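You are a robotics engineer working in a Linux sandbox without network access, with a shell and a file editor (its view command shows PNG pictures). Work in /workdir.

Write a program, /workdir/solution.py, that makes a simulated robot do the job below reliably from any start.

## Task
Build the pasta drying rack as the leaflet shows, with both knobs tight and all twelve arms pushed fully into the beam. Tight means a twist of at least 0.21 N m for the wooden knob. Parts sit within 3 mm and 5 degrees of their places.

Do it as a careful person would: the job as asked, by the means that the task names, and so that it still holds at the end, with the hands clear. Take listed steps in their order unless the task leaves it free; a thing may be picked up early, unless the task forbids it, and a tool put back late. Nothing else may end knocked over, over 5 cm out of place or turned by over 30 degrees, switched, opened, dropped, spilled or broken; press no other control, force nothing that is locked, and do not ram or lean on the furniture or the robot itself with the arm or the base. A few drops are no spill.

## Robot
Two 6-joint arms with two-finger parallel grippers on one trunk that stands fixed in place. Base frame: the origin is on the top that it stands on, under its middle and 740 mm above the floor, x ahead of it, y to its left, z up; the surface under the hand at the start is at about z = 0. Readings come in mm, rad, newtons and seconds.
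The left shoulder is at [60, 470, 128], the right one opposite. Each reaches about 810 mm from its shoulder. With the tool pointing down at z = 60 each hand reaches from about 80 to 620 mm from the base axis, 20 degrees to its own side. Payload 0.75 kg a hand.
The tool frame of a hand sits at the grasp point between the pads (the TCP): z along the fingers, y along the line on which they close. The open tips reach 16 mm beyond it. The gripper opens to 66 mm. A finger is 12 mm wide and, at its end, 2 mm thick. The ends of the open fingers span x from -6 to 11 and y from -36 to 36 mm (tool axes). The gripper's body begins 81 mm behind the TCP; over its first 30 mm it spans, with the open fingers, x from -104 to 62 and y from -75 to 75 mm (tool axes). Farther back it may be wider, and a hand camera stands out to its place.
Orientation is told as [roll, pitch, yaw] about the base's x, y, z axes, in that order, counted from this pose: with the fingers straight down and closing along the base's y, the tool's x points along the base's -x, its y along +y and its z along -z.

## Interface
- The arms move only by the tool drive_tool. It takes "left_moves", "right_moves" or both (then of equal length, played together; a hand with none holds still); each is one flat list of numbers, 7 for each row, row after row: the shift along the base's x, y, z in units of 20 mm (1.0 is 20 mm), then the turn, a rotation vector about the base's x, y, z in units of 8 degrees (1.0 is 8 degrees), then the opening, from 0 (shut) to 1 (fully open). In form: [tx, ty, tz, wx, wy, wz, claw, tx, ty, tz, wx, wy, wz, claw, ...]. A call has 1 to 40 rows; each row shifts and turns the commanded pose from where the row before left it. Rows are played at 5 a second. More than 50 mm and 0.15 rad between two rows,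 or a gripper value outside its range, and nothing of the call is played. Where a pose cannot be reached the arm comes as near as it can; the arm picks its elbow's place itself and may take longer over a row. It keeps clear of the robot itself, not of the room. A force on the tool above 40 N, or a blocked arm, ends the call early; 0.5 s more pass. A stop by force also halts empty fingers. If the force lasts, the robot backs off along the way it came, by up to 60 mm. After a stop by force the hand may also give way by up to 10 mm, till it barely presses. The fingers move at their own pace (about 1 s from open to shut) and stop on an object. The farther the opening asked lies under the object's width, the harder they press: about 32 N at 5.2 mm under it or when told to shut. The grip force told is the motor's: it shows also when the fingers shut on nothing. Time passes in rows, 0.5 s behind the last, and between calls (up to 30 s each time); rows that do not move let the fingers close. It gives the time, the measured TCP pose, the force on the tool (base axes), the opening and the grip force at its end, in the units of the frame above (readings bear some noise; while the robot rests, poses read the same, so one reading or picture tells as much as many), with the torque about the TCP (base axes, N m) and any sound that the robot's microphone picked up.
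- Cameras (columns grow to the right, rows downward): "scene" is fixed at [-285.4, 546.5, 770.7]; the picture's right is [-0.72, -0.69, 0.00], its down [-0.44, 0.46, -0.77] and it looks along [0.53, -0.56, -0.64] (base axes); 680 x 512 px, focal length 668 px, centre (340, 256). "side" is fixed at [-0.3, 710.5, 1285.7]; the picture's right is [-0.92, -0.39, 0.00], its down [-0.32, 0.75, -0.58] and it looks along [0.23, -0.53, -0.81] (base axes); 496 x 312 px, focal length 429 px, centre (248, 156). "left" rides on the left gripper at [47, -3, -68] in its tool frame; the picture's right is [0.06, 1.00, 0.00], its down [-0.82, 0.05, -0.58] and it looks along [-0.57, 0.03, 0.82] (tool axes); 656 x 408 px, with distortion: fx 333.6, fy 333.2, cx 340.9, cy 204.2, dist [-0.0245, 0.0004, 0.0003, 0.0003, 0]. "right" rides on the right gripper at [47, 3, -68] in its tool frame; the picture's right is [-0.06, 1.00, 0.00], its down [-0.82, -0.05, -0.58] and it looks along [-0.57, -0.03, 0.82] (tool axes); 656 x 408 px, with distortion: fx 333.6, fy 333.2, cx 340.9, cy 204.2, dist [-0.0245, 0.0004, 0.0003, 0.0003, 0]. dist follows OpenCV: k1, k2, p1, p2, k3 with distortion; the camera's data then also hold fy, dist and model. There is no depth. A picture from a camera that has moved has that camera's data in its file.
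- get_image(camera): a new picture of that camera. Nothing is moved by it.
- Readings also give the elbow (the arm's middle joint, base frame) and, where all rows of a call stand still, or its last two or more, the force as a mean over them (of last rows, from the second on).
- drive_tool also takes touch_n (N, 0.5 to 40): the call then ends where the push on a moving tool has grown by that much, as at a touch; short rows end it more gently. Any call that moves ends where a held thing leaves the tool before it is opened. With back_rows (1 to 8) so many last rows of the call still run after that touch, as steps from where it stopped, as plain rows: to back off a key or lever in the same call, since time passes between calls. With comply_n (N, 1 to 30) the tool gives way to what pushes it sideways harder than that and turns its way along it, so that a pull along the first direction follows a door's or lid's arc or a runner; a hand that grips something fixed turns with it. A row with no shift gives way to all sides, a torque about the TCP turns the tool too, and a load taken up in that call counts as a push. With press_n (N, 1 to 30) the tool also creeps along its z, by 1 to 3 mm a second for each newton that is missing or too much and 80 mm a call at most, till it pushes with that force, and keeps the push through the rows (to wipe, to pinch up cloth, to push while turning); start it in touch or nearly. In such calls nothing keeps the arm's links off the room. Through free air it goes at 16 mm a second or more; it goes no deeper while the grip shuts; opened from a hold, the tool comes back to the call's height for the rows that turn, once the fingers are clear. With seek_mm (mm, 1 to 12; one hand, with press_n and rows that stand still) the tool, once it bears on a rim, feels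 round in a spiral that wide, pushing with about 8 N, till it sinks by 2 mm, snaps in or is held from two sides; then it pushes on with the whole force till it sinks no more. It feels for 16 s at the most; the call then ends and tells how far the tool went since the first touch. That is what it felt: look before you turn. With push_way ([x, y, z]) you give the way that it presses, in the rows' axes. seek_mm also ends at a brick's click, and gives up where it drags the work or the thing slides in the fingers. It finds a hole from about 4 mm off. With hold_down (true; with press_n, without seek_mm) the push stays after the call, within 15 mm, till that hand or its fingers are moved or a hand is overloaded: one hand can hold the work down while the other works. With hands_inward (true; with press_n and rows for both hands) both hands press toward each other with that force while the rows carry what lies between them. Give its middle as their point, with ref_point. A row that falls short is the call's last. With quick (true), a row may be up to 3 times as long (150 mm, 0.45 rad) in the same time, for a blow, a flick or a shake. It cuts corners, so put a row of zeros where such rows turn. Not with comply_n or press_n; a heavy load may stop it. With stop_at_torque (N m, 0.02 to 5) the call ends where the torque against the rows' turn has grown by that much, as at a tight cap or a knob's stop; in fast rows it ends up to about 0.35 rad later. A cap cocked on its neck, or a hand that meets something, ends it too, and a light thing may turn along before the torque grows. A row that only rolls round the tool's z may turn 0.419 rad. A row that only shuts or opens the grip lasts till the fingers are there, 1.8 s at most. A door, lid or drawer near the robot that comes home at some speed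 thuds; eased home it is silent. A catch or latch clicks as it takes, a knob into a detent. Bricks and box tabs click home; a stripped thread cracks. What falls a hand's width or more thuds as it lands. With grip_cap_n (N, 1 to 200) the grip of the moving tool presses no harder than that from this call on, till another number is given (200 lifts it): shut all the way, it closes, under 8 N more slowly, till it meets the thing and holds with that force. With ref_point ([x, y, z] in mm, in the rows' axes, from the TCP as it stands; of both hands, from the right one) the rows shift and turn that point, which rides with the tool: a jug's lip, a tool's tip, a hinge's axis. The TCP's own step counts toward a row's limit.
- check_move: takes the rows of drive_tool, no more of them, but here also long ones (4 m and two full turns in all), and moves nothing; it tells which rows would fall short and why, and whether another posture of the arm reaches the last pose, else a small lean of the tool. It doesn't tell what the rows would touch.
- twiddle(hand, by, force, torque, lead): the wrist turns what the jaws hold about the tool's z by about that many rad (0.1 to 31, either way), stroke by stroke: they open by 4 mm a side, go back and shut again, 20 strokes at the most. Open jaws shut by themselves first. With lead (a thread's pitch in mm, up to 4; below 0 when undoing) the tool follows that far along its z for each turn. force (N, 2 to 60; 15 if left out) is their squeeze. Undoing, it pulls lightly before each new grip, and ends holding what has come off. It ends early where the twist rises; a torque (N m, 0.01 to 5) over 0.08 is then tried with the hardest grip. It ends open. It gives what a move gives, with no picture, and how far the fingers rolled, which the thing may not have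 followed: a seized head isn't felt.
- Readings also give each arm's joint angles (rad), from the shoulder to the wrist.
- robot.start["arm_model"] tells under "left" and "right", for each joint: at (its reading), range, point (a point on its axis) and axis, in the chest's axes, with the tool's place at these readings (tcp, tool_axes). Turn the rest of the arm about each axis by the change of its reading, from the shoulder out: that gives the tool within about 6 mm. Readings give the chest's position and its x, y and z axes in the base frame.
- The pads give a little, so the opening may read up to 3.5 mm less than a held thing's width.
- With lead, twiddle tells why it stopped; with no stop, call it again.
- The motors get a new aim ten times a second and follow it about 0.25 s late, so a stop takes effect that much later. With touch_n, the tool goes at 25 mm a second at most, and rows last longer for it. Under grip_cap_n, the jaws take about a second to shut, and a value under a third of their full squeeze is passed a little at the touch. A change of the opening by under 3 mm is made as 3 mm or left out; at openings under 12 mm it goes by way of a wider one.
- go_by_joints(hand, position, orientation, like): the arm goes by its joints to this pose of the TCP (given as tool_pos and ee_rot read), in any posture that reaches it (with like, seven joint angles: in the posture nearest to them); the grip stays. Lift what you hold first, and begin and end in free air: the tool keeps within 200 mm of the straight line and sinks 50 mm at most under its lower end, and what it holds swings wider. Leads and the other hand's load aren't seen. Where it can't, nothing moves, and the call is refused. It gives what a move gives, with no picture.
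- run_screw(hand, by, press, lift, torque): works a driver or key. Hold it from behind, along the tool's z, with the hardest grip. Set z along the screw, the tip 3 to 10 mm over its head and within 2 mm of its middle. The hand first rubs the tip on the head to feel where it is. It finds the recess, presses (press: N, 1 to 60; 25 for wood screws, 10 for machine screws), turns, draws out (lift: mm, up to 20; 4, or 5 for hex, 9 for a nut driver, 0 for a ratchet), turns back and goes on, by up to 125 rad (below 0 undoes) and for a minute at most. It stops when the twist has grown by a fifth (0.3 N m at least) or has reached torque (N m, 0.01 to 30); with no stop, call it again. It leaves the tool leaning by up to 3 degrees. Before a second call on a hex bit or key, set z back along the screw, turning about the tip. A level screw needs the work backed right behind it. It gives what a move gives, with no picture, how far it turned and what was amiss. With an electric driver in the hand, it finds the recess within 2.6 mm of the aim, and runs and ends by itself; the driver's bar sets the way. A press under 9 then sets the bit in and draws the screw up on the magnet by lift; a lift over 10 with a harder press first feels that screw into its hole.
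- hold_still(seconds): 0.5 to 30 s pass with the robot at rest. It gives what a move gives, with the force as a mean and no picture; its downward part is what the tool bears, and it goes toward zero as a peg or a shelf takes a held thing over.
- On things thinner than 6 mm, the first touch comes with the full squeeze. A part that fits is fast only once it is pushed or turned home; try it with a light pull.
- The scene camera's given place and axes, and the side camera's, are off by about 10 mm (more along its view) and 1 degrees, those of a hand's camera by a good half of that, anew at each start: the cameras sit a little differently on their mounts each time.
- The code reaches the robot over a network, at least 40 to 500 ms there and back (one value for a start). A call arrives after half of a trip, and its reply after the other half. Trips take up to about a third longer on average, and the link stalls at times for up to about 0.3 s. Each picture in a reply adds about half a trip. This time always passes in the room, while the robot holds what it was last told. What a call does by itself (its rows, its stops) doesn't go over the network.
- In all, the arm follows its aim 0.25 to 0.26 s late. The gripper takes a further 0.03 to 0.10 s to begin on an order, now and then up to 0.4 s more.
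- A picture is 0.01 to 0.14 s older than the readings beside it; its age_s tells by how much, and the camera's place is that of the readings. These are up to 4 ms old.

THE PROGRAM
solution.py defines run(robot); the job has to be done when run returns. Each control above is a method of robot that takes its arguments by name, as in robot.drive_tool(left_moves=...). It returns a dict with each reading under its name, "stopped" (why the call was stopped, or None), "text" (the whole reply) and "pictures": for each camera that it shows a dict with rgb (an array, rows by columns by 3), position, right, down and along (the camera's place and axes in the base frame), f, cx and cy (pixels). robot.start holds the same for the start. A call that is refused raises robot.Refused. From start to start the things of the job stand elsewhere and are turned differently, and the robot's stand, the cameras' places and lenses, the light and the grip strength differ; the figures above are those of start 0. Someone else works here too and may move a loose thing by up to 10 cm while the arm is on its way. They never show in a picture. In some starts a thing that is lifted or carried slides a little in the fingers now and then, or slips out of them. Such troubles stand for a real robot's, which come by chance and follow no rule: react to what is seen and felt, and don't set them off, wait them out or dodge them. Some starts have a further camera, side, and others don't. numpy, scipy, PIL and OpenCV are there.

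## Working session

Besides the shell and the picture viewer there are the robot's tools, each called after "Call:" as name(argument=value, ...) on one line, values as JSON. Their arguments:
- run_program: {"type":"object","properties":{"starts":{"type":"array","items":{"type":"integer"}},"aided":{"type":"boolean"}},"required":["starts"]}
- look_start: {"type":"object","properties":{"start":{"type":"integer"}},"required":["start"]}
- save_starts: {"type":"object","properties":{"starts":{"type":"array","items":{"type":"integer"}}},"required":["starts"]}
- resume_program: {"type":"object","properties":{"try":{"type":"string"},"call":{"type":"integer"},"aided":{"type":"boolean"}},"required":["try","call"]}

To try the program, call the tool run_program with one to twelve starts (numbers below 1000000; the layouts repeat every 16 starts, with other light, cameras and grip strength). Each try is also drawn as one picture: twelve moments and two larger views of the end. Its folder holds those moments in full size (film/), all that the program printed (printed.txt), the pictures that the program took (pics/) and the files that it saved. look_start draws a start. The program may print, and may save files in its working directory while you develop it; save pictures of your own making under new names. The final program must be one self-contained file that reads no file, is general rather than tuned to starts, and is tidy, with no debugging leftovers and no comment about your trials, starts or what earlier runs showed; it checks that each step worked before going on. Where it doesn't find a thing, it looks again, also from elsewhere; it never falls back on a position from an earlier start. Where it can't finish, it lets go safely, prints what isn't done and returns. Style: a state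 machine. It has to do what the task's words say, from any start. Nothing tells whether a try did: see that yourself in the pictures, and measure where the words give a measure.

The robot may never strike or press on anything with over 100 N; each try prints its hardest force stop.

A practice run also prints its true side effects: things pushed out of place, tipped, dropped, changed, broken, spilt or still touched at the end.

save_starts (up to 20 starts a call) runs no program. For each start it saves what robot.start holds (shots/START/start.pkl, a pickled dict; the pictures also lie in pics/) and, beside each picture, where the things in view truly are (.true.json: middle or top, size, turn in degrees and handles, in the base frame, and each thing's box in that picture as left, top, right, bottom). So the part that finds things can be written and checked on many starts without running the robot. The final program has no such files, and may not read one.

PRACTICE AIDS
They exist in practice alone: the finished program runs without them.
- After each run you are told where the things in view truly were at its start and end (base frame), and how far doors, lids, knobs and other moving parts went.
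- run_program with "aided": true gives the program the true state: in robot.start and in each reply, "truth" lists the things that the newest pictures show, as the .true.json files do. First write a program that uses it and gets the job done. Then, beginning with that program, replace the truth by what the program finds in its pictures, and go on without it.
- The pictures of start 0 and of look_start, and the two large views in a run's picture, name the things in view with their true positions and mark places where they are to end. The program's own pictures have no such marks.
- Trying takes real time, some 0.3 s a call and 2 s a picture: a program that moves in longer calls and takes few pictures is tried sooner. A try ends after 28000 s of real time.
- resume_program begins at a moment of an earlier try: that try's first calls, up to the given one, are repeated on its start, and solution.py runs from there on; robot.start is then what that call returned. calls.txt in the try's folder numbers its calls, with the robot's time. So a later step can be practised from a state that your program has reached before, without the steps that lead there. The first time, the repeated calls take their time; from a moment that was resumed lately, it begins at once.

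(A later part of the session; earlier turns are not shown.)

```bash
cd /workdir && cat src/j_plan.py
```

```text
from i_motion import *  # dev


# ---------------------------------------------------------------- choosing grasps and places

WIDTHS = {'foot': 30, 'post': 30, 'beam': 40, 'knob': 28, 'arm': 10}
SYMMETRIES = {'foot': [pose(rz(k * np.pi)) for k in range(2)],
              'post': [pose(rx(k * np.pi / 2)) for k in range(4)],
              'beam': [pose(rz(k * np.pi) @ rx(j * np.pi)) for k in range(2) for j in range(2)],
              'knob': [pose(rz(k * np.pi / 4)) for k in range(8)],
              'arm': [pose(rz(k * np.pi) @ rx(j * np.pi / 12)) for k in range(2) for j in range(24)]}
BACKS = {'foot': (0, 0, 15), 'post': (100, 0, 0), 'beam': (0, 0, 13), 'arm': (75, 0, 0)}   # where parts are pushed home
FINGER_SPOTS = np.array([3.5, 0, 16]), np.array([-4.3, 0, 8])   # between the fingers' tips, and between their backs
WORK_PLACE = pose(rz(6 * DEG), (235, -85, 15))   # with its base here, both hands reach all of the rack
BEAM_Z = 228.0
STANDOFF = 70.0   # mm from which a hand looks at what it is about to take


class Seat:
    """A part's place in the rack: pose T in the axes of its holder, entered along `way` for `depth` mm."""

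    def __init__(self, kind, holder, T, way, depth):
        self.kind, self.holder, self.T, self.way, self.depth = kind, holder, T, way, depth
        self.part, self.hand, self.tight, self.done = None, None, False, False
        self.troubles, self.mends = [], 0

    @property
    def rest(self):
        """How the part lies once it is let go. An arm droops by the play of its hole."""
        return self.T @ shift(-66) @ pose(ry(3.5 * DEG)) @ shift(66) if self.kind == 'arm' else self.T

    @property
    def face(self):
        """The middle of the face that enters, in the part's axes."""
        return shift(*ENTRIES[self.kind][0])


def seats():
    """The rack's seats in the order of the leaflet."""
    out = [Seat('foot', 'base', pose(rz(np.pi / 2), (x, 0, 0)), -EZ, 15) for x in (SLOT_X, -SLOT_X)]
    out += [Seat('post', 'base', pose(ry(-np.pi / 2), (x, 0, 115)), -EZ, TENON) for x in (POST_X, -POST_X)]
    out += [Seat('beam', 'base', shift(z=BEAM_Z), -EZ, STUD)]
    out += [Seat('knob', 'beam', shift(x, 0, 24), -EZ, STUD - 26) for x in (POST_X, -POST_X)]
    out += [Seat('arm', 'beam', pose(rz(side * np.pi / 2), (x, side * 77, 0)), -side * EY, 18)
            for side in (1, -1) for x in ARM_XS]
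    return out


class Plan:
    """Which hand takes which part, with its tool where in the part's axes, and where the part is to go."""

    def __init__(self, hand, part, grasp, goal, cost):
        self.hand, self.part, self.grasp, self.goal, self.cost = hand, part, grasp, goal, cost


# The arms are far less exact than the fits are tight. So a part is tilted till one corner or edge of it dips into
# the seat with room to spare, led sideways against the seat's wall, and only then set straight.
# For each kind: the middle of the face that enters, the corner that leads, the ways round that this can be done, and
# the steps: where that corner is (mm, z out of the seat), how the part is tilted (degrees), how it is pushed (N).
ENTRIES = {
    'foot': ((0, 0, 0), (15, 35, 0), (0, 180), [
        ((-4, 5, 17), (-5, 12, 0), (0, 0, 0)),
        ((-4, 5, 6), (-5, 12, 0), (0, 0, 0)),
        ((-4, -1.5, 6), (-5, 12, 0), (0, 0, 0)),
        ((-4, -1.5, -2.5), (0, 12, 0), (0, 0, 0)),
        ((2.5, -1, -2.5), (0, 12, 0), (0.2, 0, 0)),
        ((3, -1, -2.5), (-1, 0, 0), (0.2, 0, -0.5)),
        ((1.5, 0, -3), (0, 0, 2), (0, 0, -1)),
        ((1, 0, -3), (0, 0, -2), (0, 0, -1)),
        ((0.5, 0, -5), (0, 0, 0), (0, 0, -3))]),
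    'post': ((-100 - TENON, 0, 0), (10, 10, 0), (0, 90, 180, 270), [
        ((-4, -4, 9), (-12, 12, 0), (0, 0, 0)),
        ((-4, -4, -2.5), (-12, 12, 0), (0, 0, 0)),
        ((2.5, 2.5, -2.5), (-12, 12, 0), (0.15, 0.15, 0)),
        ((3, 3, -3), (0, 0, 0), (0.15, 0.15, -0.5)),
        ((1.5, 1.5, -4), (0, 0, 3), (0, 0, -1)),
        ((1, 1, -4), (0, 0, -3), (0, 0, -1)),
        ((0, 0, -6), (0, 0, 0), (0, 0, -2))]),
    'beam': ((0, 0, -13), (4, 0, 0), (90, 270), [
        ((2.5, 0, 9), (0, 20, 0), (0, 0, 0)),
        ((2.5, 0, -1.5), (0, 20, 0), (0, 0, -1)),
        ((0.5, 2, -1.5), (0, 20, 0), (0, 0, -1)),
        ((-1.5, -2, -2), (0, 20, 0), (-0.2, 0, -1)),
        ((-3, 0, -2), (0, 20, 0), (-0.3, 0, -1)),
        ((-3, 0, -3), (0, 0, 0), (-0.3, 0, -1)),
        ((0, 0, -6), (0, 0, 0), (0, 0, -2))]),
    'knob': ((0, 0, -11), (4, 0, 0), range(0, 360, 45), [
        ((2.5, 0, 9), (0, 15, 0), (0, 0, 0)),
        ((2.5, 0, -1), (0, 15, 0), (0, 0, -1)),
        ((0.5, 1.5, -1), (0, 15, 0), (0, 0, -1)),
        ((-1.5, -1.5, -1.5), (0, 15, 0), (-0.2, 0, -1)),
        ((-2, 0, -1.5), (0, 15, 0), (-0.2, 0, -1)),
        ((-2, 0, -2), (0, 0, 0), (-0.2, 0, -1)),
        ((0, 0, -4), (0, 0, 0), (0, 0, -2))]),
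    'arm': ((-75, 0, 0), (5, 0, 0), (90,), [
        ((-3, 0, 9), (0, 15, 0), (0, 0, 0)),
        ((-3, 0, -3), (0, 15, 0), (0, 0, -1)),
        ((-1, 1.5, -4), (0, 15, 0), (0, 0, -1)),
        ((1, -1.5, -4), (0, 15, 0), (0.2, 0, -1)),
        ((2, 0, -4), (0, 15, 0), (0.2, 0, -1)),
        ((2, 0, -5), (0, 0, 0), (0.2, 0, -1)),
        ((0, 0, -8), (0, 0, 0), (0, 0, -2))])}


class Entry:
    """One way round of leading a held part into its seat."""

    def __init__(self, room, plan, seat, turn):
        self.hand, self.part, self.goal, self.seat, self.depth = plan.hand, plan.part, plan.goal, seat, seat.depth
        self.holder, self.posts = room.all(seat.holder)[0], room.all('post')
        self.eyes, self.untouched = [self.hand], None
        face, corner, _, self.steps = ENTRIES[seat.kind]
        axes = frame(-seat.way, EY if seat.way[2] else -EZ) @ rz(turn * DEG)
        self.home = pose(axes, apply(seat.T, face)) @ shift(*corner)
        self.corner = inv(plan.goal) @ self.home

    @property
    def mouth(self):
        """Where the leading corner enters the seat. The beam has to meet the studs, however the posts lean."""
        T = self.holder.world
        if self.part.kind == 'beam':
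            near, far = sorted((apply(post.T, (100 + STUD, 0, 0)) for post in self.posts), key=lambda tip: tip[0])
            T = T @ pose(rz((far - near)[1] / (2 * POST_X)), (far + near) * [0.5, 0.5, 0])
        return T @ self.home @ shift(z=self.depth)

    @property
    def yielded(self):
        """How far the seat has given way since the part first touched it."""
        return max(-between(self.untouched, self.mouth)[2], 0)

    @property
    def point(self):
        """The leading corner in the tool's axes."""
        return (self.part.T @ self.corner)[:3, 3]

    @property
    def hover(self):
        """The tool's pose before the entry. An arm is held high, or the fingers would hide the beam."""
        return self.tool((-25, 0, 20) if self.part.kind == 'arm' else (0, 0, 30), self.steps[0][1])

    def tool(self, place, tilt=(0, 0, 0)):
        return self.mouth @ pose(rmat(np.multiply(tilt, DEG)), place) @ inv(self.part.T @ self.corner)

    def push(self, force):
        return self.mouth[:3, :3] @ force

    def offset(self):
        """Where the leading corner is, from the mouth of the seat."""
        return between(self.mouth, self.part.world @ self.corner)


def grasp_at(point, axis, closing, lean, pad):
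    """The tool pose that has the spot `pad` mm along its fingers at the point, and leans along the axis."""
    down = np.cross(axis, closing)
    down = -down * np.sign(down[2])
    return pose(frame(np.cos(lean * DEG) * down + np.sin(lean * DEG) * axis, closing), point) @ shift(-3, 0, -pad)


def grasps(kind, T):
    """The ways to take a part that lies at T: tool poses in the part's axes, and what speaks against each."""
    axis, centre, out = T[:3, 0], T[:3, 3], []
    if kind == 'knob':
        for turn in np.arange(12) * np.pi / 6:
            axis, closing = rz(turn)[:, :2].T
            out += [(grasp_at(centre + EZ, axis, closing, lean, 10) @ shift(3), abs(lean) / 30) for lean in (0, -25, 25, -45, 45)]
    elif kind == 'arm':
        for tip in (axis, -axis):
            closing, point = unit(np.cross(EZ, tip)), np.maximum(centre + 20 * tip, (-np.inf, -np.inf, 5))
            out += [(grasp_at(point, tip, closing, lean, 9 if point[2] > 13 else 13), abs(lean - 35) / 30) for lean in (20, 28, 35)]
    else:
        closing = min(T[:3, 1], T[:3, 2], key=lambda v: abs(v[2]))
        point, pad = {'foot': (centre + 9 * EZ, 12), 'post': (centre, 8), 'beam': (centre, 9)}[kind]
        out += [(grasp_at(point, axis, side * closing, lean, pad), (lean / 40) ** 2)
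                for side in (1, -1) for lean in range(-50, 51, 10)]
    return inv(T) @ np.array([tool for tool, _ in out]), np.array([cost for _, cost in out])


class Planner:
    """Weighs what the hands can reach. An arm that is idle is taken to make way."""

    def __init__(self, room):
        self.room = room

    def rack_is_handy(self):
        trip = between(self.room.base.world, WORK_PLACE)
        return norm(trip[:2]) < 20 and abs(trip[5]) < 7 * DEG

    def holder(self, seat):
        """The pose that a seat's holder has, or will have when the seat's turn comes."""
        part = self.room.all(seat.holder)[0]
        if seat.holder == 'beam' and part.seat is None:
            return WORK_PLACE @ shift(z=BEAM_Z)
        return WORK_PLACE if seat.kind == 'beam' and not self.rack_is_handy() else part.world

    def strain(self, hand, tools, aways, solids, gap):
        """The cost of working at each tool pose and of coming from the pose beside it; infinite where that can't be."""
        q, away = hand.posture(tools), hand.posture(aways)
        free = np.minimum(leeway(q), leeway(away))
        cost = np.where((free > 0) & (np.abs(q - away).max(1) < 0.9), 0.04 / (np.abs(free) + 0.05), np.inf)
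        able = np.isfinite(cost)
        if able.any():
            centres, radii = hand.balls(q[able], gap)
            room = np.minimum(solids.distance(centres, radii), solids.distance(*hand.balls(away[able], gap)) - 4)
            room[(centres[..., 2] - radii).min(1) < 0] = -1
            cost[able] += np.where(room > 0, 6 / (np.abs(room) + 3), np.inf)
        return cost

    def taking(self, hand, part, T, choices):
        """The cost of each grasp of a part at T."""
        solids = self.room.obstacles([part], table=False)
        return self.strain(hand, T @ choices, T @ choices @ shift(z=-STANDOFF), solids, WIDTHS[part.kind] + 18)

    def fitting(self, hand, part, seat, choices):
        """For each grasp, the cost of bringing the part to the seat, and which way round it then sits."""
        holder, turns = self.holder(seat), np.array(SYMMETRIES[part.kind])
        tools = ((holder @ seat.T @ turns)[None] @ choices[:, None]).reshape(-1, 4, 4)
        aways = shift(*(holder[:3, :3] @ seat.way * -(seat.depth + (8 if part.kind == 'knob' else 30)))) @ tools
        down = -tools[:, 2, 2]
        if part.kind == 'post':
            cost = np.where(down > -0.05, 3 * np.abs(down - 0.45) + 0.8 * (tools[:, 2, 0] < 0), np.inf)
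        elif part.kind == 'knob':
            cost = np.where(down > 0.995, 0.0, np.inf)
        elif part.kind == 'arm':
            forward = tools[:, :3, 2] @ (holder[:3, :3] @ seat.way)
            cost = np.where((forward > 0) & (down > 0.45), 2 * tools[:, 2, 1] ** 2, np.inf)
        else:
            cost = np.where(down > 0.5, 0.0, np.inf)
        able = np.isfinite(cost)
        if able.any():
            solids = self.room.obstacles([part, self.room.all(seat.holder)[0]], table=False)
            cost[able] += self.strain(hand, tools[able], aways[able], solids, WIDTHS[part.kind] + 8)
        cost = cost.reshape(len(choices), -1)
        return cost.min(1), seat.T @ turns[cost.argmin(1)]

    def direct(self, part, T, seat):
        """The best plan that takes a part from T to its seat with one hand, if there is any."""
        choices, own = grasps(part.kind, T)
        best = Plan(None, part, None, None, np.inf)
        for hand in self.room.hands:
            cost = own + self.taking(hand, part, T, choices)
            able = np.nonzero(np.isfinite(cost))[0]
            if len(able):
                more, goals = self.fitting(hand, part, seat, choices[able])
                k = np.argmin(cost[able] + more)
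                if cost[able[k]] + more[k] < best.cost:
                    best = Plan(hand, part, choices[able[k]], goals[k], cost[able[k]] + more[k])
        return best

    def entries(self, plan, seat):
        """The ways round in which the hand can lead its load into the seat, the easiest first."""
        holder = self.room.all(seat.holder)[0]
        solids, ranked = self.room.obstacles([plan.part, holder], table=False), []
        for turn in ENTRIES[seat.kind][2]:
            entry = Entry(self.room, plan, seat, turn)
            tools = np.array([entry.tool(*entry.steps[0][:2]), entry.tool((0, 0, 3))])
            ranked.append((self.strain(plan.hand, tools, np.array([entry.hover] * 2), solids, plan.hand.gap).sum(), turn, entry))
        return [entry for cost, _, entry in sorted(ranked) if np.isfinite(cost)]

    def poking(self, seat):
        """The best plan that pushes a part on in its seat: with the fingertips from above, or an arm with their backs."""
        T = self.holder(seat) @ seat.rest
        point = apply(T, BACKS[seat.kind])
        if seat.kind == 'arm':
            turns = [frame(-EZ, np.cross(T[:3, 0], EZ)) @ ry(-lean * DEG) for lean in (21, 16, 26)]
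        else:
            turns = [rz(heading(self.room.base.world) + k * np.pi / 2) @ ry(np.pi + lean * DEG)
                     for lean in (0, 15, -15, 30, -30) for k in range(4)]
        tools = np.array([pose(R, point) @ shift(*-FINGER_SPOTS[seat.kind == 'arm']) for R in turns])
        solids, plans = self.room.obstacles([seat.part, self.room.all(seat.holder)[0]], table=False), []
        for hand in self.room.hands:
            cost = (self.strain(hand, tools, shift(z=60) @ tools, solids, 14) + 0.03 * np.arange(len(tools))
                    + travel(hand.posture(tools), hand.q) / 400)
            plans.append(Plan(hand, seat.part, inv(T) @ tools[cost.argmin()], seat.T, cost.min()))
        return min(plans, key=lambda plan: plan.cost)

    def dragging(self, goal):
        """The best plan that slides the rack, held low by a post, to a pose of its base."""
        base, plans = self.room.base, []
        for post in self.room.all('post'):
            choices = np.array([inv(post.T) @ shift(post.T[0, 3], 0, 48) @ pose(frame(rz(turn) @ ry(slope * DEG)[:, 0], -rz(turn)[:, 1]))
                                @ shift(-3, 0, -4) for turn in np.arange(4) * np.pi / 2 for slope in (15, 25, 35)])
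            solids = self.room.obstacles([post], table=False)
            for hand in self.room.hands:
                tools = [T @ post.T @ choices for T in (base.world, goal)]
                cost = (self.strain(hand, tools[0], tools[0] @ shift(z=-STANDOFF), solids, 48)
                        + self.strain(hand, tools[1], tools[1] @ shift(z=-STANDOFF), self.room.fixtures(), OPEN)
                        + travel(*map(hand.posture, tools)) / 200)
                plans.append(Plan(hand, post, choices[cost.argmin()], goal, cost.min()))
        return min(plans, key=lambda plan: plan.cost)

    def spots(self, part, keep_free):
        """Poses at which a part could be laid down, the roomiest and handiest first."""
        T, solids = RESTS['arm'][1] if part.kind == 'arm' else part.world, self.room.obstacles([part], table=False)
        for shape, where in keep_free:
            solids.part(shape, where)
        for where in self.room.trays:
            solids.box((-55, -25, -19), (55, 25, 0), where)
        grid = np.mgrid[60:500:20, -440:240:20, 0:360:360 if part.kind == 'knob' else 30].reshape(3, -1).T
        spots = np.array([pose(rz(turn * DEG) @ T[:3, :3], (x, y, T[2, 3])) for x, y, turn in grid])
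        balls = part.shape.balls()
        centres = balls[:, :3] @ np.swapaxes(spots[:, :3, :3], 1, 2) + spots[:, None, :3, 3]
        room = np.minimum(solids.distance(centres, balls[:, 3]), centres[..., 0].min(1) - 10)
        cost = 30 / np.maximum(room, 1) + norm(grid[:, :2] - (220, -60), axis=1) / 300
        order = np.argsort(cost)
        return spots[order][room[order] > 14]

    def aside(self, part, seat, keep_free):
        """The best plan that lays a part down out of the way, from where it can be brought to the seat."""
        choices, own = grasps(part.kind, part.world)
        spots, plans = self.spots(part, keep_free), [Plan(None, part, None, None, np.inf)]
        for hand in self.room.hands:
            cost = own + self.taking(hand, part, part.world, choices)
            able = np.argsort(cost)[:min(8, np.isfinite(cost).sum())]
            reached = spots[(leeway(hand.posture(spots[:, None] @ choices[able])) > 0.03).any(1)] if len(able) else []
            for rank in np.unique(np.geomspace(1, len(reached), 40).astype(int)) - 1 if len(reached) else ():
                both = cost[able] + self.taking(hand, part, reached[rank], choices[able])
                if np.isfinite(both.min()):
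                    total = both.min() + self.direct(part, reached[rank], seat).cost + 0.05 * np.log(1 + rank)
                    plans.append(Plan(hand, part, choices[able[both.argmin()]], reached[rank], total))
        return min(plans, key=lambda plan: plan.cost)
```

```bash
cd /workdir && cat src/k_skills.py
```

```text
from j_plan import *  # dev


# ---------------------------------------------------------------- taking, laying down and fitting parts

PLAY = {'foot': spread(0.25, 0.2), 'post': spread(0.2, 0.6), 'beam': spread((2, 2, 0.3), 0.6), 'knob': spread(0.5, 1),
        'arm': spread(0.3, (0.3, 0.4, 1.8))}   # of a part in its seat, at the face that has entered
TIGHT = 0.21    # N m
STROKE = 2.7    # rad that the wrist turns to either side
FREE_RUN = 37   # rad that a knob surely turns before it meets the beam


class Skills(Body):
    """What the hands can do with a part."""

    def rest(self, hand):
        """Takes an arm out of the other's way."""
        goal = np.array([0.25 if hand.side > 0 else 0.1, -0.45, 1.75, 0, 1.6, 0])
        if travel(hand.q, goal) > 80:
            self.go(hand, goal)

    def look(self, hand, doubted=None):
        """Takes in all that the hand's camera shows. A held part may have slid, and the doubted one may have moved.

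        Gives for each part whether it is there, or None where the picture can't tell."""
        room, sight = self.room, self.photograph(hand.name)
        loads = [each.load for each in room.hands if each.load is not None]
        root = room.base if doubted is not None and doubted.seat else doubted
        near = [part for part in room.parts if part not in loads + [doubted] and norm(part.place - hand.camera.place) < 330]
        riding = [part for part in near if root is room.base and (part is root or part.parent is not None)]
        found = sight.follow_all([part for part in near if part not in riding])
        if doubted is not None:
            found[doubted] = sight.follow(doubted, (root, flat(root.world, 5, 3)))
        found.update(sight.follow_all(riding))
        for load in loads:
            found[load] = sight.follow(load, (load, turned(spread((5, 0.2, 3), (0.3, 5, 0.3)), load.T[:3, :3])))
        return found

    def confirm(self, hand, part):
        if not self.look(hand, part)[part]:
            self.room.forget(part)
            raise Trouble(f'the {part.kind} is not where it was')

    def clasp(self, hand, part, grasp):
        """Closes the fingers on a part."""
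        width, near = WIDTHS[part.kind], grasp @ shift(z=-30)
        hand.opening = OPEN
        self.go(hand, hand.posture(part.world @ grasp @ shift(z=-STANDOFF)))
        self.confirm(hand, part)
        hand.opening = width + 18
        self.glide(hand, part.world @ near)
        self.settle(hand, part.world @ near, 3.0)
        self.confirm(hand, part)
        self.glide(hand, part.world @ grasp @ shift(z=-2), 0.25)
        self.settle(hand, part.world @ grasp, 1.5)
        self.squeeze(hand, part)

    def holds(self, hand, part):
        return -5 < hand.gap - WIDTHS[part.kind] < 3

    def squeeze(self, hand, part):
        self.grip(hand, 0)
        if not self.holds(hand, part):
            raise Trouble(f'the fingers did not close on the {part.kind}')

    def draw_back(self, hand):
        """Takes the fingers off whatever they are near."""
        if self.room.obstacles(fixtures=False).distance(*hand.balls(hand.q[None], hand.gap)) < 12:
            self.grip(hand, min(hand.gap + 14, OPEN) if hand.opening == 0 else hand.opening)
            self.glide(hand, hand.tool.world @ shift(z=-45), 0.25)

    def take(self, plan):
        hand, part = plan.hand, plan.part
        self.clasp(hand, part, plan.grasp)
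        off = between(plan.grasp, inv(part.world) @ hand.tool.world) * [1, 0, 1, 0, 1, 0]
        T, hand.origin = inv(plan.grasp @ step(off)), part.world
        self.belief.reset(part, T, turned(spread((1, 0.3, 1), (0.5, 1, 0.5)), T[:3, :3]), hand.tool)
        hand.load = part
        self.glide(hand, shift(z=60) @ hand.tool.world)

    def drag(self, plan):
        """Slides the rack over the table by one of its posts, till its base is at the plan's goal."""
        hand, post, base = plan.hand, plan.part, self.room.base
        self.clasp(hand, post, plan.grasp)
        held = inv(base.world) @ hand.tool.world
        for _ in range(30):
            miss = between(base.world, plan.goal) * [1, 1, 0, 0, 0, 1]
            length = np.hypot(norm(miss[:2]), 110 * miss[5])
            note('  drag', six(miss), six(between(base.world @ held, hand.tool.world)))  # dev
            if length < 7:
                break
            hand.course = hand.q
            self.press(hand, base.world @ step(miss * min(1, 20 / length)) @ held, 3 * base.world[:3, :3] @ miss[:3] / length,
                       speed=0.25)
            moved = between(base.world @ shift(*held[:3, 3]), hand.tool.world @ pose(held[:3, :3].T)) * [1, 1, 0, 0, 0, 1]
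            base.T = base.T @ shift(*held[:3, 3]) @ step(moved) @ shift(*-held[:3, 3])
            self.belief.loosen(base, flat(base.T, 2, 2))
            self.look(hand, base)
        self.ease(hand)
        self.grip(hand, OPEN)
        self.glide(hand, hand.tool.world @ shift(z=-STANDOFF))
        self.belief.loosen(base, flat(base.T, 2, 2))
        self.look(hand, base)

    def lay_down(self, hand, spot):
        part = hand.load
        self.go(hand, hand.posture(shift(z=55) @ spot @ inv(part.T)))
        self.look(hand)
        self.glide(hand, shift(z=10) @ spot @ inv(part.T))
        self.settle(hand, shift(z=1) @ spot @ inv(part.T), 2.0, tries=3)
        self.grip(hand, WIDTHS[part.kind] + 18)
        off = between(shift(*spot[:3, 3]), part.world @ pose(spot[:3, :3].T)) * [1, 1, 0, 0, 0, 1]
        T = shift(*spot[:3, 3]) @ step(off) @ pose(spot[:3, :3])
        self.belief.reset(part, T, flat(T, 2, 1.5) + FIT_NOISE)
        hand.load = None
        self.glide(hand, hand.tool.world @ shift(z=-STANDOFF))
        self.look(hand, part)

    def unsettle(self):
        """The rack has been touched: it may have slid a little, and what stands on its base may have swayed."""
        base, (beam,), posts = self.room.base, self.room.all('beam'), self.room.all('post')
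        self.belief.loosen(base, flat(base.T, 0.7, 0.3))
        for post in posts:
            if post.parent is base:
                self.belief.loosen(post, about(shift(-100), spread(0.05, 0.5)))
        if any(post.parent is beam for post in posts):
            self.belief.loosen(beam, about(shift(z=-BEAM_Z), spread((0.4, 0.3, 0.6), (0.9, 0.15, 0.6))))
        elif beam.parent is base:
            self.belief.loosen(beam, spread((1.5, 1.5, 0.1), (0.3, 0.1, 0.8)))
        for arm in self.room.all('arm'):
            if arm.parent is beam:
                self.belief.loosen(arm, about(shift(-66), spread((0.2, 0.01, 0.01), (0.01, 0.05, 0.7))))

    def clamp(self):
        """With both knobs tight, the posts and the beam sway as one."""
        beam, = self.room.all('beam')
        for post in self.room.all('post'):
            self.belief.reset(post, inv(beam.seat.T) @ post.seat.T, about(shift(100), spread((0.1, 0.4, 0.4), (1.5, 0.2, 0.2))), beam)

    def watch(self, entry):
        """Makes sure that the load is still held and that the rack is where it was."""
        views = [self.look(hand, entry.holder) for hand in entry.eyes[::-1]]
        note('  seen', six(entry.offset()))  # dev
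        for part in (entry.part, entry.holder):
            seen = [view.get(part) for view in views]
            if False in seen and True not in seen:
                raise Trouble(f'the {part.kind} is not where it should be')
        if not self.holds(entry.hand, entry.part):
            raise Trouble(f'the {entry.part.kind} has slipped from the fingers')

    def bear(self, entry, place, tilt=(0, 0, 0), force=(0, 0, 0), speed=0.12):
        self.press(entry.hand, entry.tool(place, tilt), entry.push(force), entry.point, speed)
        note('  bear', np.round(place, 1), tilt, force, six(entry.offset()))  # dev

    def face_sidelong(self, hand, point, distance, swerve=0.0, **options):
        way = rz(swerve) @ unit((point - hand.stand.place) * [1, 1, 0]) - 0.5 * EZ
        hand.opening = OPEN
        return self.face(hand, point, distance, way=way, **options)

    def hover(self, entry):
        """Brings the held part before its seat, and the other hand to where it sees that from the side."""
        hand, helper = entry.hand, self.room.other(entry.hand)
        self.go(hand, hand.posture(entry.hover))
        postures = [hand.posture(entry.tool(*each[:2])) for each in entry.steps]
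        point, distance = (entry.mouth[:3, 3] + 20 * EZ, 230) if entry.part.kind == 'arm' else (entry.mouth[:3, 3], 160)
        if self.face_sidelong(helper, point, distance, beside=postures):
            entry.eyes.append(helper)
        self.watch(entry)

    def enter(self, entry):
        """Leads the held part into the mouth of its seat. Backs out and gives False if it doesn't go in."""
        hand, (place, tilt, _) = entry.hand, entry.steps[0]
        self.glide(hand, entry.tool(place, tilt), 0.3)
        self.watch(entry)
        self.settle(hand, entry.tool(place, tilt), 1.5, entry.point, tries=2)
        entry.untouched = entry.mouth
        for each in entry.steps[1:]:
            self.bear(entry, *each)
            if abs(each[1][1]) < 1 and entry.offset()[2] < -4.5:
                break
        self.unsettle()
        self.watch(entry)
        offset = entry.offset()
        note('ENTER', entry.part.kind, six(offset))  # dev
        entered = offset[2] < -1.5 and norm(offset[:2]) < 4 and norm(offset[3:5]) < 4 * DEG
        if entered and (entry.part.kind != 'arm' or self.slide_in(entry)):
            return True
        self.bear(entry, (*entry.offset()[:2], place[2] + 3 + entry.yielded), speed=0.12)
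        self.unsettle()
        self.watch(entry)
        return False

    def slide_home(self, entry):
        """Pushes the held part on to the bottom of its seat, harder where it sticks."""
        force, offset = 1.0, entry.offset()
        while force <= 5:
            self.bear(entry, (*offset[:2], max(offset[2] - 4, -entry.depth - 1)), force=(0, 0, -force), speed=0.15)
            before, offset = offset, entry.offset()
            if offset[2] < -entry.depth - 4 or norm(offset[:2]) > 5:
                break
            if before[2] - offset[2] < 1.5:
                force += 4
        note('SHORT', entry.offset()[2] + entry.depth)  # dev

    def slide_in(self, entry):
        """Slides a held arm on to the bottom of its hole, and gives whether it is deep enough to be let go.

        Where it binds the rack gives way, and then it is jiggled."""
        depth, bound = -entry.offset()[2], False
        for _ in range(9):
            z = max(entry.yielded - 3, 0) - min(depth + 5, entry.depth + 2)
            way = [(-1.5, 0, z), (0, 1.5, z), (1, 0, z), (0, -1.5, z)] * int(bound) + [(-0.3, 0, z)]
            self.move(entry.hand, [entry.hand.posture(entry.tool(place)) for place in way], 0.12, entry.push(-EZ), entry.point)
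            self.unsettle()
            self.watch(entry)
            gain, depth = -entry.offset()[2] - depth, -entry.offset()[2]
            note('  slide', bound, 'yielded %.1f depth %.1f' % (-between(entry.untouched, entry.mouth)[2], depth))  # dev
            if depth < 1 or depth > entry.depth - (0.3 if gain > 1 else 4 if bound else 2):
                break
            bound = gain < 2.5
        return depth > entry.depth / 2

    def screw(self, hand, seat, free):
        """Turns a gripped knob down its stud, stroke by stroke, till it is tight. It runs free for `free` rad."""
        borne = []
        for _ in range(14):
            self.ease(hand, force=-3 * EZ)
            quick = min(free, STROKE - hand.q[5])
            if quick > 0:
                self.roll(hand, quick)
                free -= quick
            borne.append(self.tighten(hand))
            note('TWIST', np.array(borne))  # dev
            if max(borne) > TIGHT * (1.3 if np.sum(np.array(borne) > 0.8 * TIGHT) < 3 else 1.03):
                seat.tight = True
                return
            self.ease(hand, force=-EZ)
            self.grip(hand, WIDTHS['knob'] + 16)
            self.belief.reset(seat.part, seat.T @ shift(z=free / 5), spread((0.7, 0.7, 3), 1), self.room.all('beam')[0])
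            hand.load = None
            self.roll(hand, -STROKE - hand.q[5])
            self.regrip(hand, seat)
        raise Trouble('the knob does not get tight')

    def regrip(self, hand, seat):
        beam, = self.room.all('beam')
        self.unsettle()
        self.look(hand, beam)
        self.settle(hand, pose(frame(-EZ, hand.tool.world[:3, 1]), apply(beam.world @ seat.T, 9 * EZ)), 1.2, tries=3)
        self.squeeze(hand, seat.part)

    def screw_on(self, hand, seat):
        """Takes up a knob that is only part way down its stud, and tightens it."""
        posture = hand.posture(pose(ry(np.pi), seat.part.place + 36 * EZ))
        posture[5], hand.opening = -STROKE, WIDTHS['knob'] + 16
        self.go(hand, posture)
        self.regrip(hand, seat)
        self.screw(hand, seat, 0)
        self.let_go(hand, seat)

    def tighten(self, hand):
        """Ends a stroke in small steps, till the knob is well tight or the fingers slip. Gives the greatest twist."""
        most, twist, tries = 0.0, 0.0, 14
        while hand.q[5] < STROKE - 0.1 and most < 1.35 * TIGHT and twist > most - 0.12 and tries:
            snug = twist > 0.55 * TIGHT
            self.roll(hand, 0.035 if snug else 0.22, 0.02 if snug else 0.12)
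            twist, tries = hand.twist, tries - snug
            most = max(most, twist)
            note('  twist %.2f %.2f' % (hand.twist, hand.torque[2]))  # dev
        return most

    def let_go(self, hand, seat):
        """Leaves a part to its holder and draws the hand back."""
        self.ease(hand)
        self.grip(hand, WIDTHS[seat.kind] + 14)
        self.expect(seat)
        hand.load = None
        self.glide(hand, hand.tool.world @ shift(z=-24 if seat.kind == 'knob' else -40))

    def expect(self, seat, short=0.0, doubt=0.0):
        """Takes a part to be about so many mm short of the bottom of its seat."""
        way = np.concatenate([seat.T[:3, :3].T @ seat.way, np.zeros(3)])
        covariance = PLAY[seat.kind] + doubt ** 2 * (np.outer(way, way) + spread(0.1, 0.05 if seat.kind == 'arm' else 0.4))
        self.belief.reset(seat.part, shift(*-short * seat.way) @ seat.rest, about(seat.face, covariance),
                          self.room.all(seat.holder)[0])

    def gauge(self, seat):
        """How many mm the cameras show a part to be short of the bottom of its seat, or None if it isn't there."""
        part, holder = seat.part, self.room.all(seat.holder)[0]
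        for turn, swerve in enumerate((0, 0.5, -0.5, 0.2)):
            self.expect(seat, turn // 2 * 0.4 * seat.depth, 4)
            if seat.kind == 'arm':
                hand = seat.hand
                self.rest(self.room.other(hand))
                hand.opening = OPEN
                self.face(hand, part.place, 190, way=ry(swerve) @ -EZ)
            else:
                hand = seat.hand if turn % 2 else self.room.other(seat.hand)
                if turn:
                    self.rest(self.room.other(hand))
                self.face_sidelong(hand, (part.world @ seat.face)[:3, 3] + 15 * EZ, 160, swerve)
            self.unsettle()
            seen = self.look(hand, holder).get(part)
            off = between(seat.rest @ seat.face, part.T @ seat.face)
            way = seat.T[:3, :3].T @ seat.way
            doubt = np.sqrt(way @ self.belief.predict(holder, part)[1][:3, :3] @ way)
            note('CHECK', part.kind, seen, six(off), 'short %.1f +- %.1f' % (-off[:3] @ way, doubt))  # dev
            if seen and doubt < 1.2:
                return -off[:3] @ way + 50 * max(norm(np.cross(way, off[3:])) - 2 * DEG, 0) * (seat.kind != 'arm')
        return None

    def poke(self, plan, seat):
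        """Pushes a part on to the bottom of its seat: from above, or gently from the side."""
        hand, holder, sideways = plan.hand, self.room.all(seat.holder)[0], seat.kind == 'arm'
        way = holder.world[:3, :3] @ seat.way
        back = 8 + max((seat.rest[:3, 3] - seat.part.T[:3, 3]) @ seat.way, 0) if sideways else 22

        def tool(behind, above=0):
            return shift(*(above * EZ - behind * way)) @ holder.world @ seat.rest @ plan.grasp

        clear = 25 if sideways else 20 + STUD * (seat.kind == 'post')
        self.go(hand, hand.posture(tool(back, clear)))
        self.look(hand, holder)
        self.grip(hand, 3 if sideways else 14)
        self.settle(hand, tool(back, 0 if sideways else clear - 20), 1.5, tries=3)
        self.press(hand, tool(-8 if sideways else 0), (1.5 if sideways else 12) * way, FINGER_SPOTS[sideways], 0.08)
        self.press(hand, tool(back), speed=0.05 if sideways else 0.2)
        self.glide(hand, tool(back, clear))
```

```bash
cd /workdir && cat src/l_job.py; cat dev/replay.py dev/m.py dev/build.py dev/edit.py dev/g.sh dev/load.py
```

```text
from k_skills import *  # dev


# ---------------------------------------------------------------- the job

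BIG = ('base', 'beam', 'post', 'foot')
SPOTS = ((170, -250), (340, -530), (600, -540), (330, 0), (380, 220), (600, 220), (130, 130))   # these cover the table
PATIENCE = 8   # troubles with one part before the job is given up


class Job(Skills):
    """The state machine. Each state is a method that gives the name of the next one."""

    def __init__(self, robot):
        super().__init__(robot)
        self.planner, self.seats, self.rng = Planner(self.room), seats(), np.random.default_rng(0)
        self.state, self.seat, self.plan, self.entry, self.inspected = 'survey', self.seats[0], None, None, False

    def run(self):
        while self.state is not None:
            note('checkpoint', self)  # dev
            note('STATE', self.state, self.seat.kind, self.seats.index(self.seat))  # dev
            try:
                self.state = getattr(self, self.state)()
            except Trouble as trouble:
                note('TROUBLE', trouble)  # dev
                self.seat.troubles.append(str(trouble))
                self.state = 'recover' if len(self.seat.troubles) < PATIENCE else 'finish'

    # -- helpers

    def view(self, hand, point, distance, tumbled=False, **options):
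        """Takes in all that shows round a point of the table."""
        if self.face(hand, np.array([*point[:2], 0.0]), distance, **options):
            sight = self.photograph(hand.name)
            sight.follow_fingers(hand)
            sight.follow_all(self.room.parts)
            sight.discover(COUNTS, tumbled)

    def loose(self, kind=None):
        return [part for part in self.room.parts if part.seat is None and part.kind != 'base' and kind in (None, part.kind)]

    def in_the_way(self, keep_free):
        solids = Solids()
        for shape, T in keep_free:
            solids.part(shape, T)
        return [part for part in self.loose() for balls in [part.balls(part.world)]
                if solids.distance(balls[:, :3], balls[:, 3]) < 10]

    def park(self, part, keep_free):
        self.plan = self.planner.aside(part, next(seat for seat in self.seats if seat.kind == part.kind and not seat.part), keep_free)
        if self.plan.hand is None:
            raise Trouble(f'no hand can take the {part.kind}')
        return 'set_aside'

    def free(self, hand):
        """Empties a hand without dropping anything, and takes it off what it touches."""
        part = hand.load
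        if part is not None:
            self.grip(hand, 0)
        if part is None:
            self.draw_back(hand)
        elif part.seat is not None:
            self.let_go(hand, part.seat)
        elif self.holds(hand, part):
            holder = self.room.all(self.seat.holder)[0].world
            entering = part.kind == 'arm' and norm(part.place - (holder @ self.seat.T)[:3, 3]) < 50
            self.glide(hand, shift(*(holder[:3, :3] @ self.seat.way * -25 if entering else 35 * EZ)) @ hand.tool.world, 0.2)
            self.lay_down(hand, hand.origin)
        else:
            self.room.forget(part)
            hand.load = None
            self.draw_back(hand)

    def find_rack(self, hand):
        """Makes sure of where the rack stands, however it may have been pushed."""
        base = self.room.base
        for _ in range(4):
            hand.opening = OPEN
            self.face(hand, base.place, 330, way=self.rng.normal((0, -0.6 * hand.side, -1), 0.2))
            sight = self.photograph(hand.name)
            if sight.follow(base, (base, flat(base.T, 8, 4))) or sight.follow(base, (base, flat(base.T, 40, 10))):
                self.unsettle()
                sight.follow_all([part for part in self.room.parts if part is not base])
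                return
        raise Trouble('the base of the rack is nowhere to be seen')

    def push_home(self):
        plan = self.planner.poking(self.seat)
        if not np.isfinite(plan.cost):
            raise Trouble(f'no hand can push the {self.seat.kind} home')
        if plan.hand is not self.seat.hand:
            self.rest(self.seat.hand)
        self.poke(plan, self.seat)

    # -- states

    def survey(self):
        room, pictures = self.room, self.robot.start['pictures']
        scene = Sight(room, 'scene', pictures['scene'])
        scene.find_leaflet()
        scene.discover(BIG)
        scene.find_walls()
        for hand in room.hands[::-1]:
            Sight(room, hand.name, pictures[hand.name]).follow_fingers(hand)
            hand.opening = 30
            self.view(hand, (330, -80 + 70 * hand.side), 310)
            hand.opening = OPEN
            self.view(hand, (330, -60 + 100 * hand.side), 280, unlike=hand.q)
            for spot in SPOTS:
                if hand.side * spot[1] > 0:
                    self.view(hand, spot, 350)
            self.rest(hand)
        scene.find_walls()
        room.trays = [arm.world for arm in room.all('arm')]
        note('FOUND', [len(room.all(k)) for k in COUNTS], room.back_wall, room.right_wall)  # dev
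        return 'choose'

    def search(self):
        """Looks for a missing part at the next place that promises it."""
        _, spot = self.room.hints.pop()
        hand = self.room.hands[int(spot[1] < self.rng.uniform(-150, 50))]
        self.rest(self.room.other(hand))
        hand.opening = OPEN
        self.view(hand, spot, self.rng.uniform(260, 400), True, way=self.rng.normal(-EZ, 0.15), unlike=hand.q)
        return 'choose'

    def choose(self):
        """Decides what to do next for the first seat that isn't done."""
        room = self.room
        if all(seat.done for seat in self.seats):
            return 'finish' if self.inspected else 'inspect'
        self.seat = seat = next(seat for seat in self.seats if not seat.done)
        room.hints = [(kind, spot) for kind, spot in room.hints if room.missing(kind)]
        if room.hints:
            return 'search'
        if seat.part is not None:
            return 'check'
        for kind in ('base', 'beam', seat.kind):
            if room.missing(kind) and (kind != seat.kind or not self.loose(kind) or len(seat.troubles) % 4 == 1):
                room.hints += [(kind, spot) for spot in SPOTS]
                raise Trouble(f'a part is nowhere to be seen: {kind}')
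        rack = [(SHAPES['base'], np.eye(4))] + [(SHAPES['foot'], each.T) for each in self.seats if each.kind == 'foot']
        trip = between(room.base.world, WORK_PLACE)
        track = [(shape, room.base.world @ step(t * trip) @ T) for shape, T in rack for t in np.linspace(0, 1, 5)]
        if seat.kind == 'foot':
            for part in self.in_the_way([(SHAPES['foot'], room.base.world @ seat.T)]):
                return self.park(part, track)
        if seat.kind == 'beam' and not self.planner.rack_is_handy():
            for part in self.in_the_way(track):
                return self.park(part, track)
            return 'shift_rack'
        self.plan = min((self.planner.direct(part, part.world, seat) for part in self.loose(seat.kind)), key=lambda plan: plan.cost)
        if self.plan.hand is None:
            return self.park(self.rng.choice(self.loose(seat.kind)), track)
        return 'fetch'

    def shift_rack(self):
        plan = self.planner.dragging(WORK_PLACE)
        if not np.isfinite(plan.cost):
            raise Trouble('no hand can move the rack')
        self.rest(self.room.other(plan.hand))
        self.drag(plan)
        return 'choose'

    def set_aside(self):
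        self.rest(self.room.other(self.plan.hand))
        self.take(self.plan)
        self.lay_down(self.plan.hand, self.plan.goal)
        return 'choose'

    def fetch(self):
        self.rest(self.room.other(self.plan.hand))
        self.take(self.plan)
        return 'insert'

    def insert(self):
        seat, entries = self.seat, self.planner.entries(self.plan, self.seat)
        if not entries:
            raise Trouble(f'the {seat.kind} cannot be led in with this grasp')
        self.hover(entries[0])
        for attempt in range(6):
            self.entry = entries[attempt // 2 % len(entries)]
            self.entry.eyes = entries[0].eyes
            if self.enter(self.entry):
                seat.part, seat.hand, seat.mends, self.plan.part.seat = self.plan.part, self.plan.hand, 0, seat
                return 'fasten'
        raise Trouble(f'the {seat.kind} does not go in')

    def fasten(self):
        entry, seat, self.inspected = self.entry, self.seat, False
        if seat.kind == 'knob':
            self.bear(entry, (*entry.offset()[:2], -4), force=(0, 0, -2))
            self.screw(seat.hand, seat, FREE_RUN)
        elif seat.kind == 'arm':
            self.slide_in(entry)
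        elif seat.kind != 'foot':
            self.slide_home(entry)
        self.let_go(seat.hand, seat)
        if seat.kind == 'foot':
            self.push_home()
        return 'check'

    def check(self):
        seat, short = self.seat, self.gauge(self.seat)
        if short is None:
            self.room.forget(seat.part)
            seat.part, seat.tight = None, False
            raise Trouble(f'the {seat.kind} is not in its seat')
        if short > min(1.0 + 0.4 * seat.mends, 2.2) + 0.8 * (seat.kind != 'arm') or (seat.kind == 'knob' and not seat.tight):
            return 'mend'
        seat.done = True
        self.expect(seat)
        if seat.kind == 'knob' and all(each.done for each in self.seats if each.kind == 'knob'):
            self.clamp()
        return 'choose'

    def mend(self):
        seat, self.inspected = self.seat, False
        seat.mends += 1
        if seat.mends % 4 == 0:
            raise Trouble(f'the {seat.kind} does not go home')
        self.rest(self.room.other(seat.hand))
        if seat.kind == 'knob':
            self.screw_on(seat.hand, seat)
        else:
            self.push_home()
        return 'check'

    def inspect(self):
        """Has every arm checked once more, since work on one may have shaken another."""
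        for seat in self.seats:
            seat.done = seat.kind != 'arm'
        self.inspected = True
        return 'choose'

    def recover(self):
        hands = sorted(self.room.hands, key=lambda hand: hand.load is not None)
        for hand in hands:
            self.free(hand)
            self.rest(hand)
        if not self.room.missing('base'):
            self.find_rack(self.room.hands[1 - len(self.seat.troubles) // 2 % 2])
        return 'choose'

    def finish(self):
        """Leaves the hands empty and clear, and tells what isn't done."""
        for hand in sorted(self.room.hands, key=lambda hand: hand.load is not None) * 2:
            try:
                self.free(hand)
                self.rest(hand)
            except Trouble as trouble:
                print(f'The {hand.name} hand is not clear yet: {trouble}.')
        undone = [seat.kind for seat in self.seats if not seat.done]
        if undone:
            counts = ', '.join(f'{undone.count(kind)} x {kind}' for kind in dict.fromkeys(undone))
            print(f'Given up, since {self.seat.troubles[-1]}. Not fitted: {counts}.')
        else:
            print('The rack is built.')


def run(robot):
    Job(robot).run()
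"""from replay import *; replay(run, hook): runs the current sources on a recorded try."""
from load import *
import load as L
class Over(BaseException): pass
class Tape:
    class Refused(Exception): pass
    def __init__(s, run, at=0):
        s.log = pickle.load(open(f'/workdir/runs/{run}/log.pkl', 'rb')); s.run = run
        shots = [k for k, c, kw, e in s.log if c == 'get_image']
        s.files = dict(zip(shots, sorted(glob.glob(f'/workdir/runs/{run}/pics/*.png'), key=lambda f: int(os.path.basename(f).split('_')[0]))[-len(shots):]))
        e = s.log[0][3]; s.start = dict(e, pictures={c: dict(p, rgb=cv2.imread(f'/workdir/runs/{run}/pics/000_{c}.png')[..., ::-1]) for c, p in e['pictures'].items()})
        s.log = {k: (c, kw, e) for k, c, kw, e in s.log}; Dev.n = at
    def __getattr__(s, name):
        def f(**kw):
            Dev.n += 1
            if Dev.n not in s.log or s.log[Dev.n][0] != name or set(kw) != set(s.log[Dev.n][1]) or kw.get('camera') != s.log[Dev.n][1].get('camera'): raise Over
            e = s.log[Dev.n][2]
            return dict(e, pictures={c: dict(p, rgb=cv2.imread(s.files[Dev.n])[..., ::-1]) for c, p in e['pictures'].items()})
        return f
def states(run):
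    return [(int(l.split()[0]), *l.split()[2:5]) for l in open(f'/workdir/runs/{run}/notes.txt') if l.split()[1:2] == ['STATE']]
def replay(run, n, hook, upgrade=None):
    """One state from the checkpoint at call n."""
    L.note = hook; job = load(run, n); job.robot = Tape(run, n)
    if upgrade: upgrade(job)
    try: return getattr(job, job.state)()
    except Trouble as t: return 'TROUBLE %s' % t
    except Over: return 'diverged at %d' % Dev.n
def main(robot, job):
    job = job or Job(robot)
    try: job.run()
    finally: print([(i, t[:50]) for i, s in enumerate(job.seats) for t in s.troubles[:2]], 'mends', sum(s.mends for s in job.seats))
"""build.py final | build.py MAIN.py [checkpoint]"""
import sys, glob, re, base64
def source(dev):
    text = '\n\n'.join(open(f).read() for f in sorted(glob.glob('/workdir/src/[a-z]_*.py')))
    lines = [l for l in text.split('\n') if not (l.endswith('# dev') and (not dev or l.startswith('from ')))]
    imports = sorted({l for l in lines if re.match(r'(import|from) ', l)}, key=lambda l: (l.startswith('from'), l))
    body = re.sub(r'\n{4,}', '\n\n\n', '\n'.join(l for l in lines if l not in imports)).strip('\n')
    return open('/workdir/src/head.txt').read() + '\n'.join(imports) + '\n\n\n' + body + '\n'
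if __name__ == '__main__':
    if sys.argv[1] == 'final': text = source(False)
    else:
        text = source(True) + open('/workdir/dev/harness.py').read() + open(sys.argv[1]).read()
        if len(sys.argv) > 2:
            text += '\nRESUME_AT = %d\nRESUME = %r\n' % (int(re.findall(r'c(\d+)\.pkl', sys.argv[2])[0]), base64.b85encode(open(sys.argv[2], 'rb').read()))
        else: text += '\nRESUME_AT = 0\nRESUME = None\n'
    compile(text, 'solution.py', 'exec')
    open('/workdir/solution.py', 'w').write(text); print(len(text.split('\n')), 'lines')
def sub(f, a, b):
    f = '/workdir/src/' + f + '.py' if '/' not in f else f
    s = open(f).read(); assert s.count(a) == 1, (f, s.count(a), a); open(f, 'w').write(s.replace(a, b))
def span(f, a, b, new):
    f = '/workdir/src/' + f + '.py' if '/' not in f else f
    s = open(f).read(); assert s.count(a) == 1, (f, s.count(a), a); i = s.index(a); j = s.index(b, i + len(a)) if b else len(s)
    open(f, 'w').write(s[:i] + new + s[j:])
#!/bin/bash
# g.sh RUN [from] [to] [pattern]
awk -v a=${2:-0} -v b=${3:-99999} '$1+0>=a && $1+0<=b' /workdir/runs/$1/notes.txt | grep -E "${4:-STATE|FOUND \[|ENTER|SHORT|RELEASED|CHECK|bear|stopped|seen|MISSING|TROUBLE}" | cut -c1-${W:-130}
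"""from load import *; job = load('017_start14', 326): the current sources with a checkpoint."""
import sys, os, re
sys.path.insert(0, '/workdir/dev')
import build
exec(compile(build.source(True) + open('/workdir/dev/harness.py').read(), 'src', 'exec'), globals())
Dev.out = sys.stdout; Dev.save_pics = False
def load(run, n): return restore(open(f'/workdir/runs/{run}/c{n:04d}.pkl', 'rb').read(), None)
import glob, json
def picture(run, n):
    """The picture of call n, and the last readings before it."""
    log = pickle.load(open(f'/workdir/runs/{run}/log.pkl', 'rb'))
    shots = [(k, kw['camera'], e) for k, c, kw, e in log if c == 'get_image']
    files = sorted(glob.glob(f'/workdir/runs/{run}/pics/*.png'), key=lambda f: int(os.path.basename(f).split('_')[0]))[-len(shots):]
    for (k, cam, e), f in zip(shots, files):
        if k == n:
            assert cam in f, (f, cam)
            return cam, dict(e['pictures'][cam], rgb=cv2.imread(f)[..., ::-1]), [e for j, c, kw, e in log if j <= n and 'left_tool_pos' in e][-1]
def sight_at(job, run, n):
    cam, pic, reading = picture(run, n)
    for hand in job.room.hands: hand.read(reading)
    return Sight(job.room, cam, pic)
```

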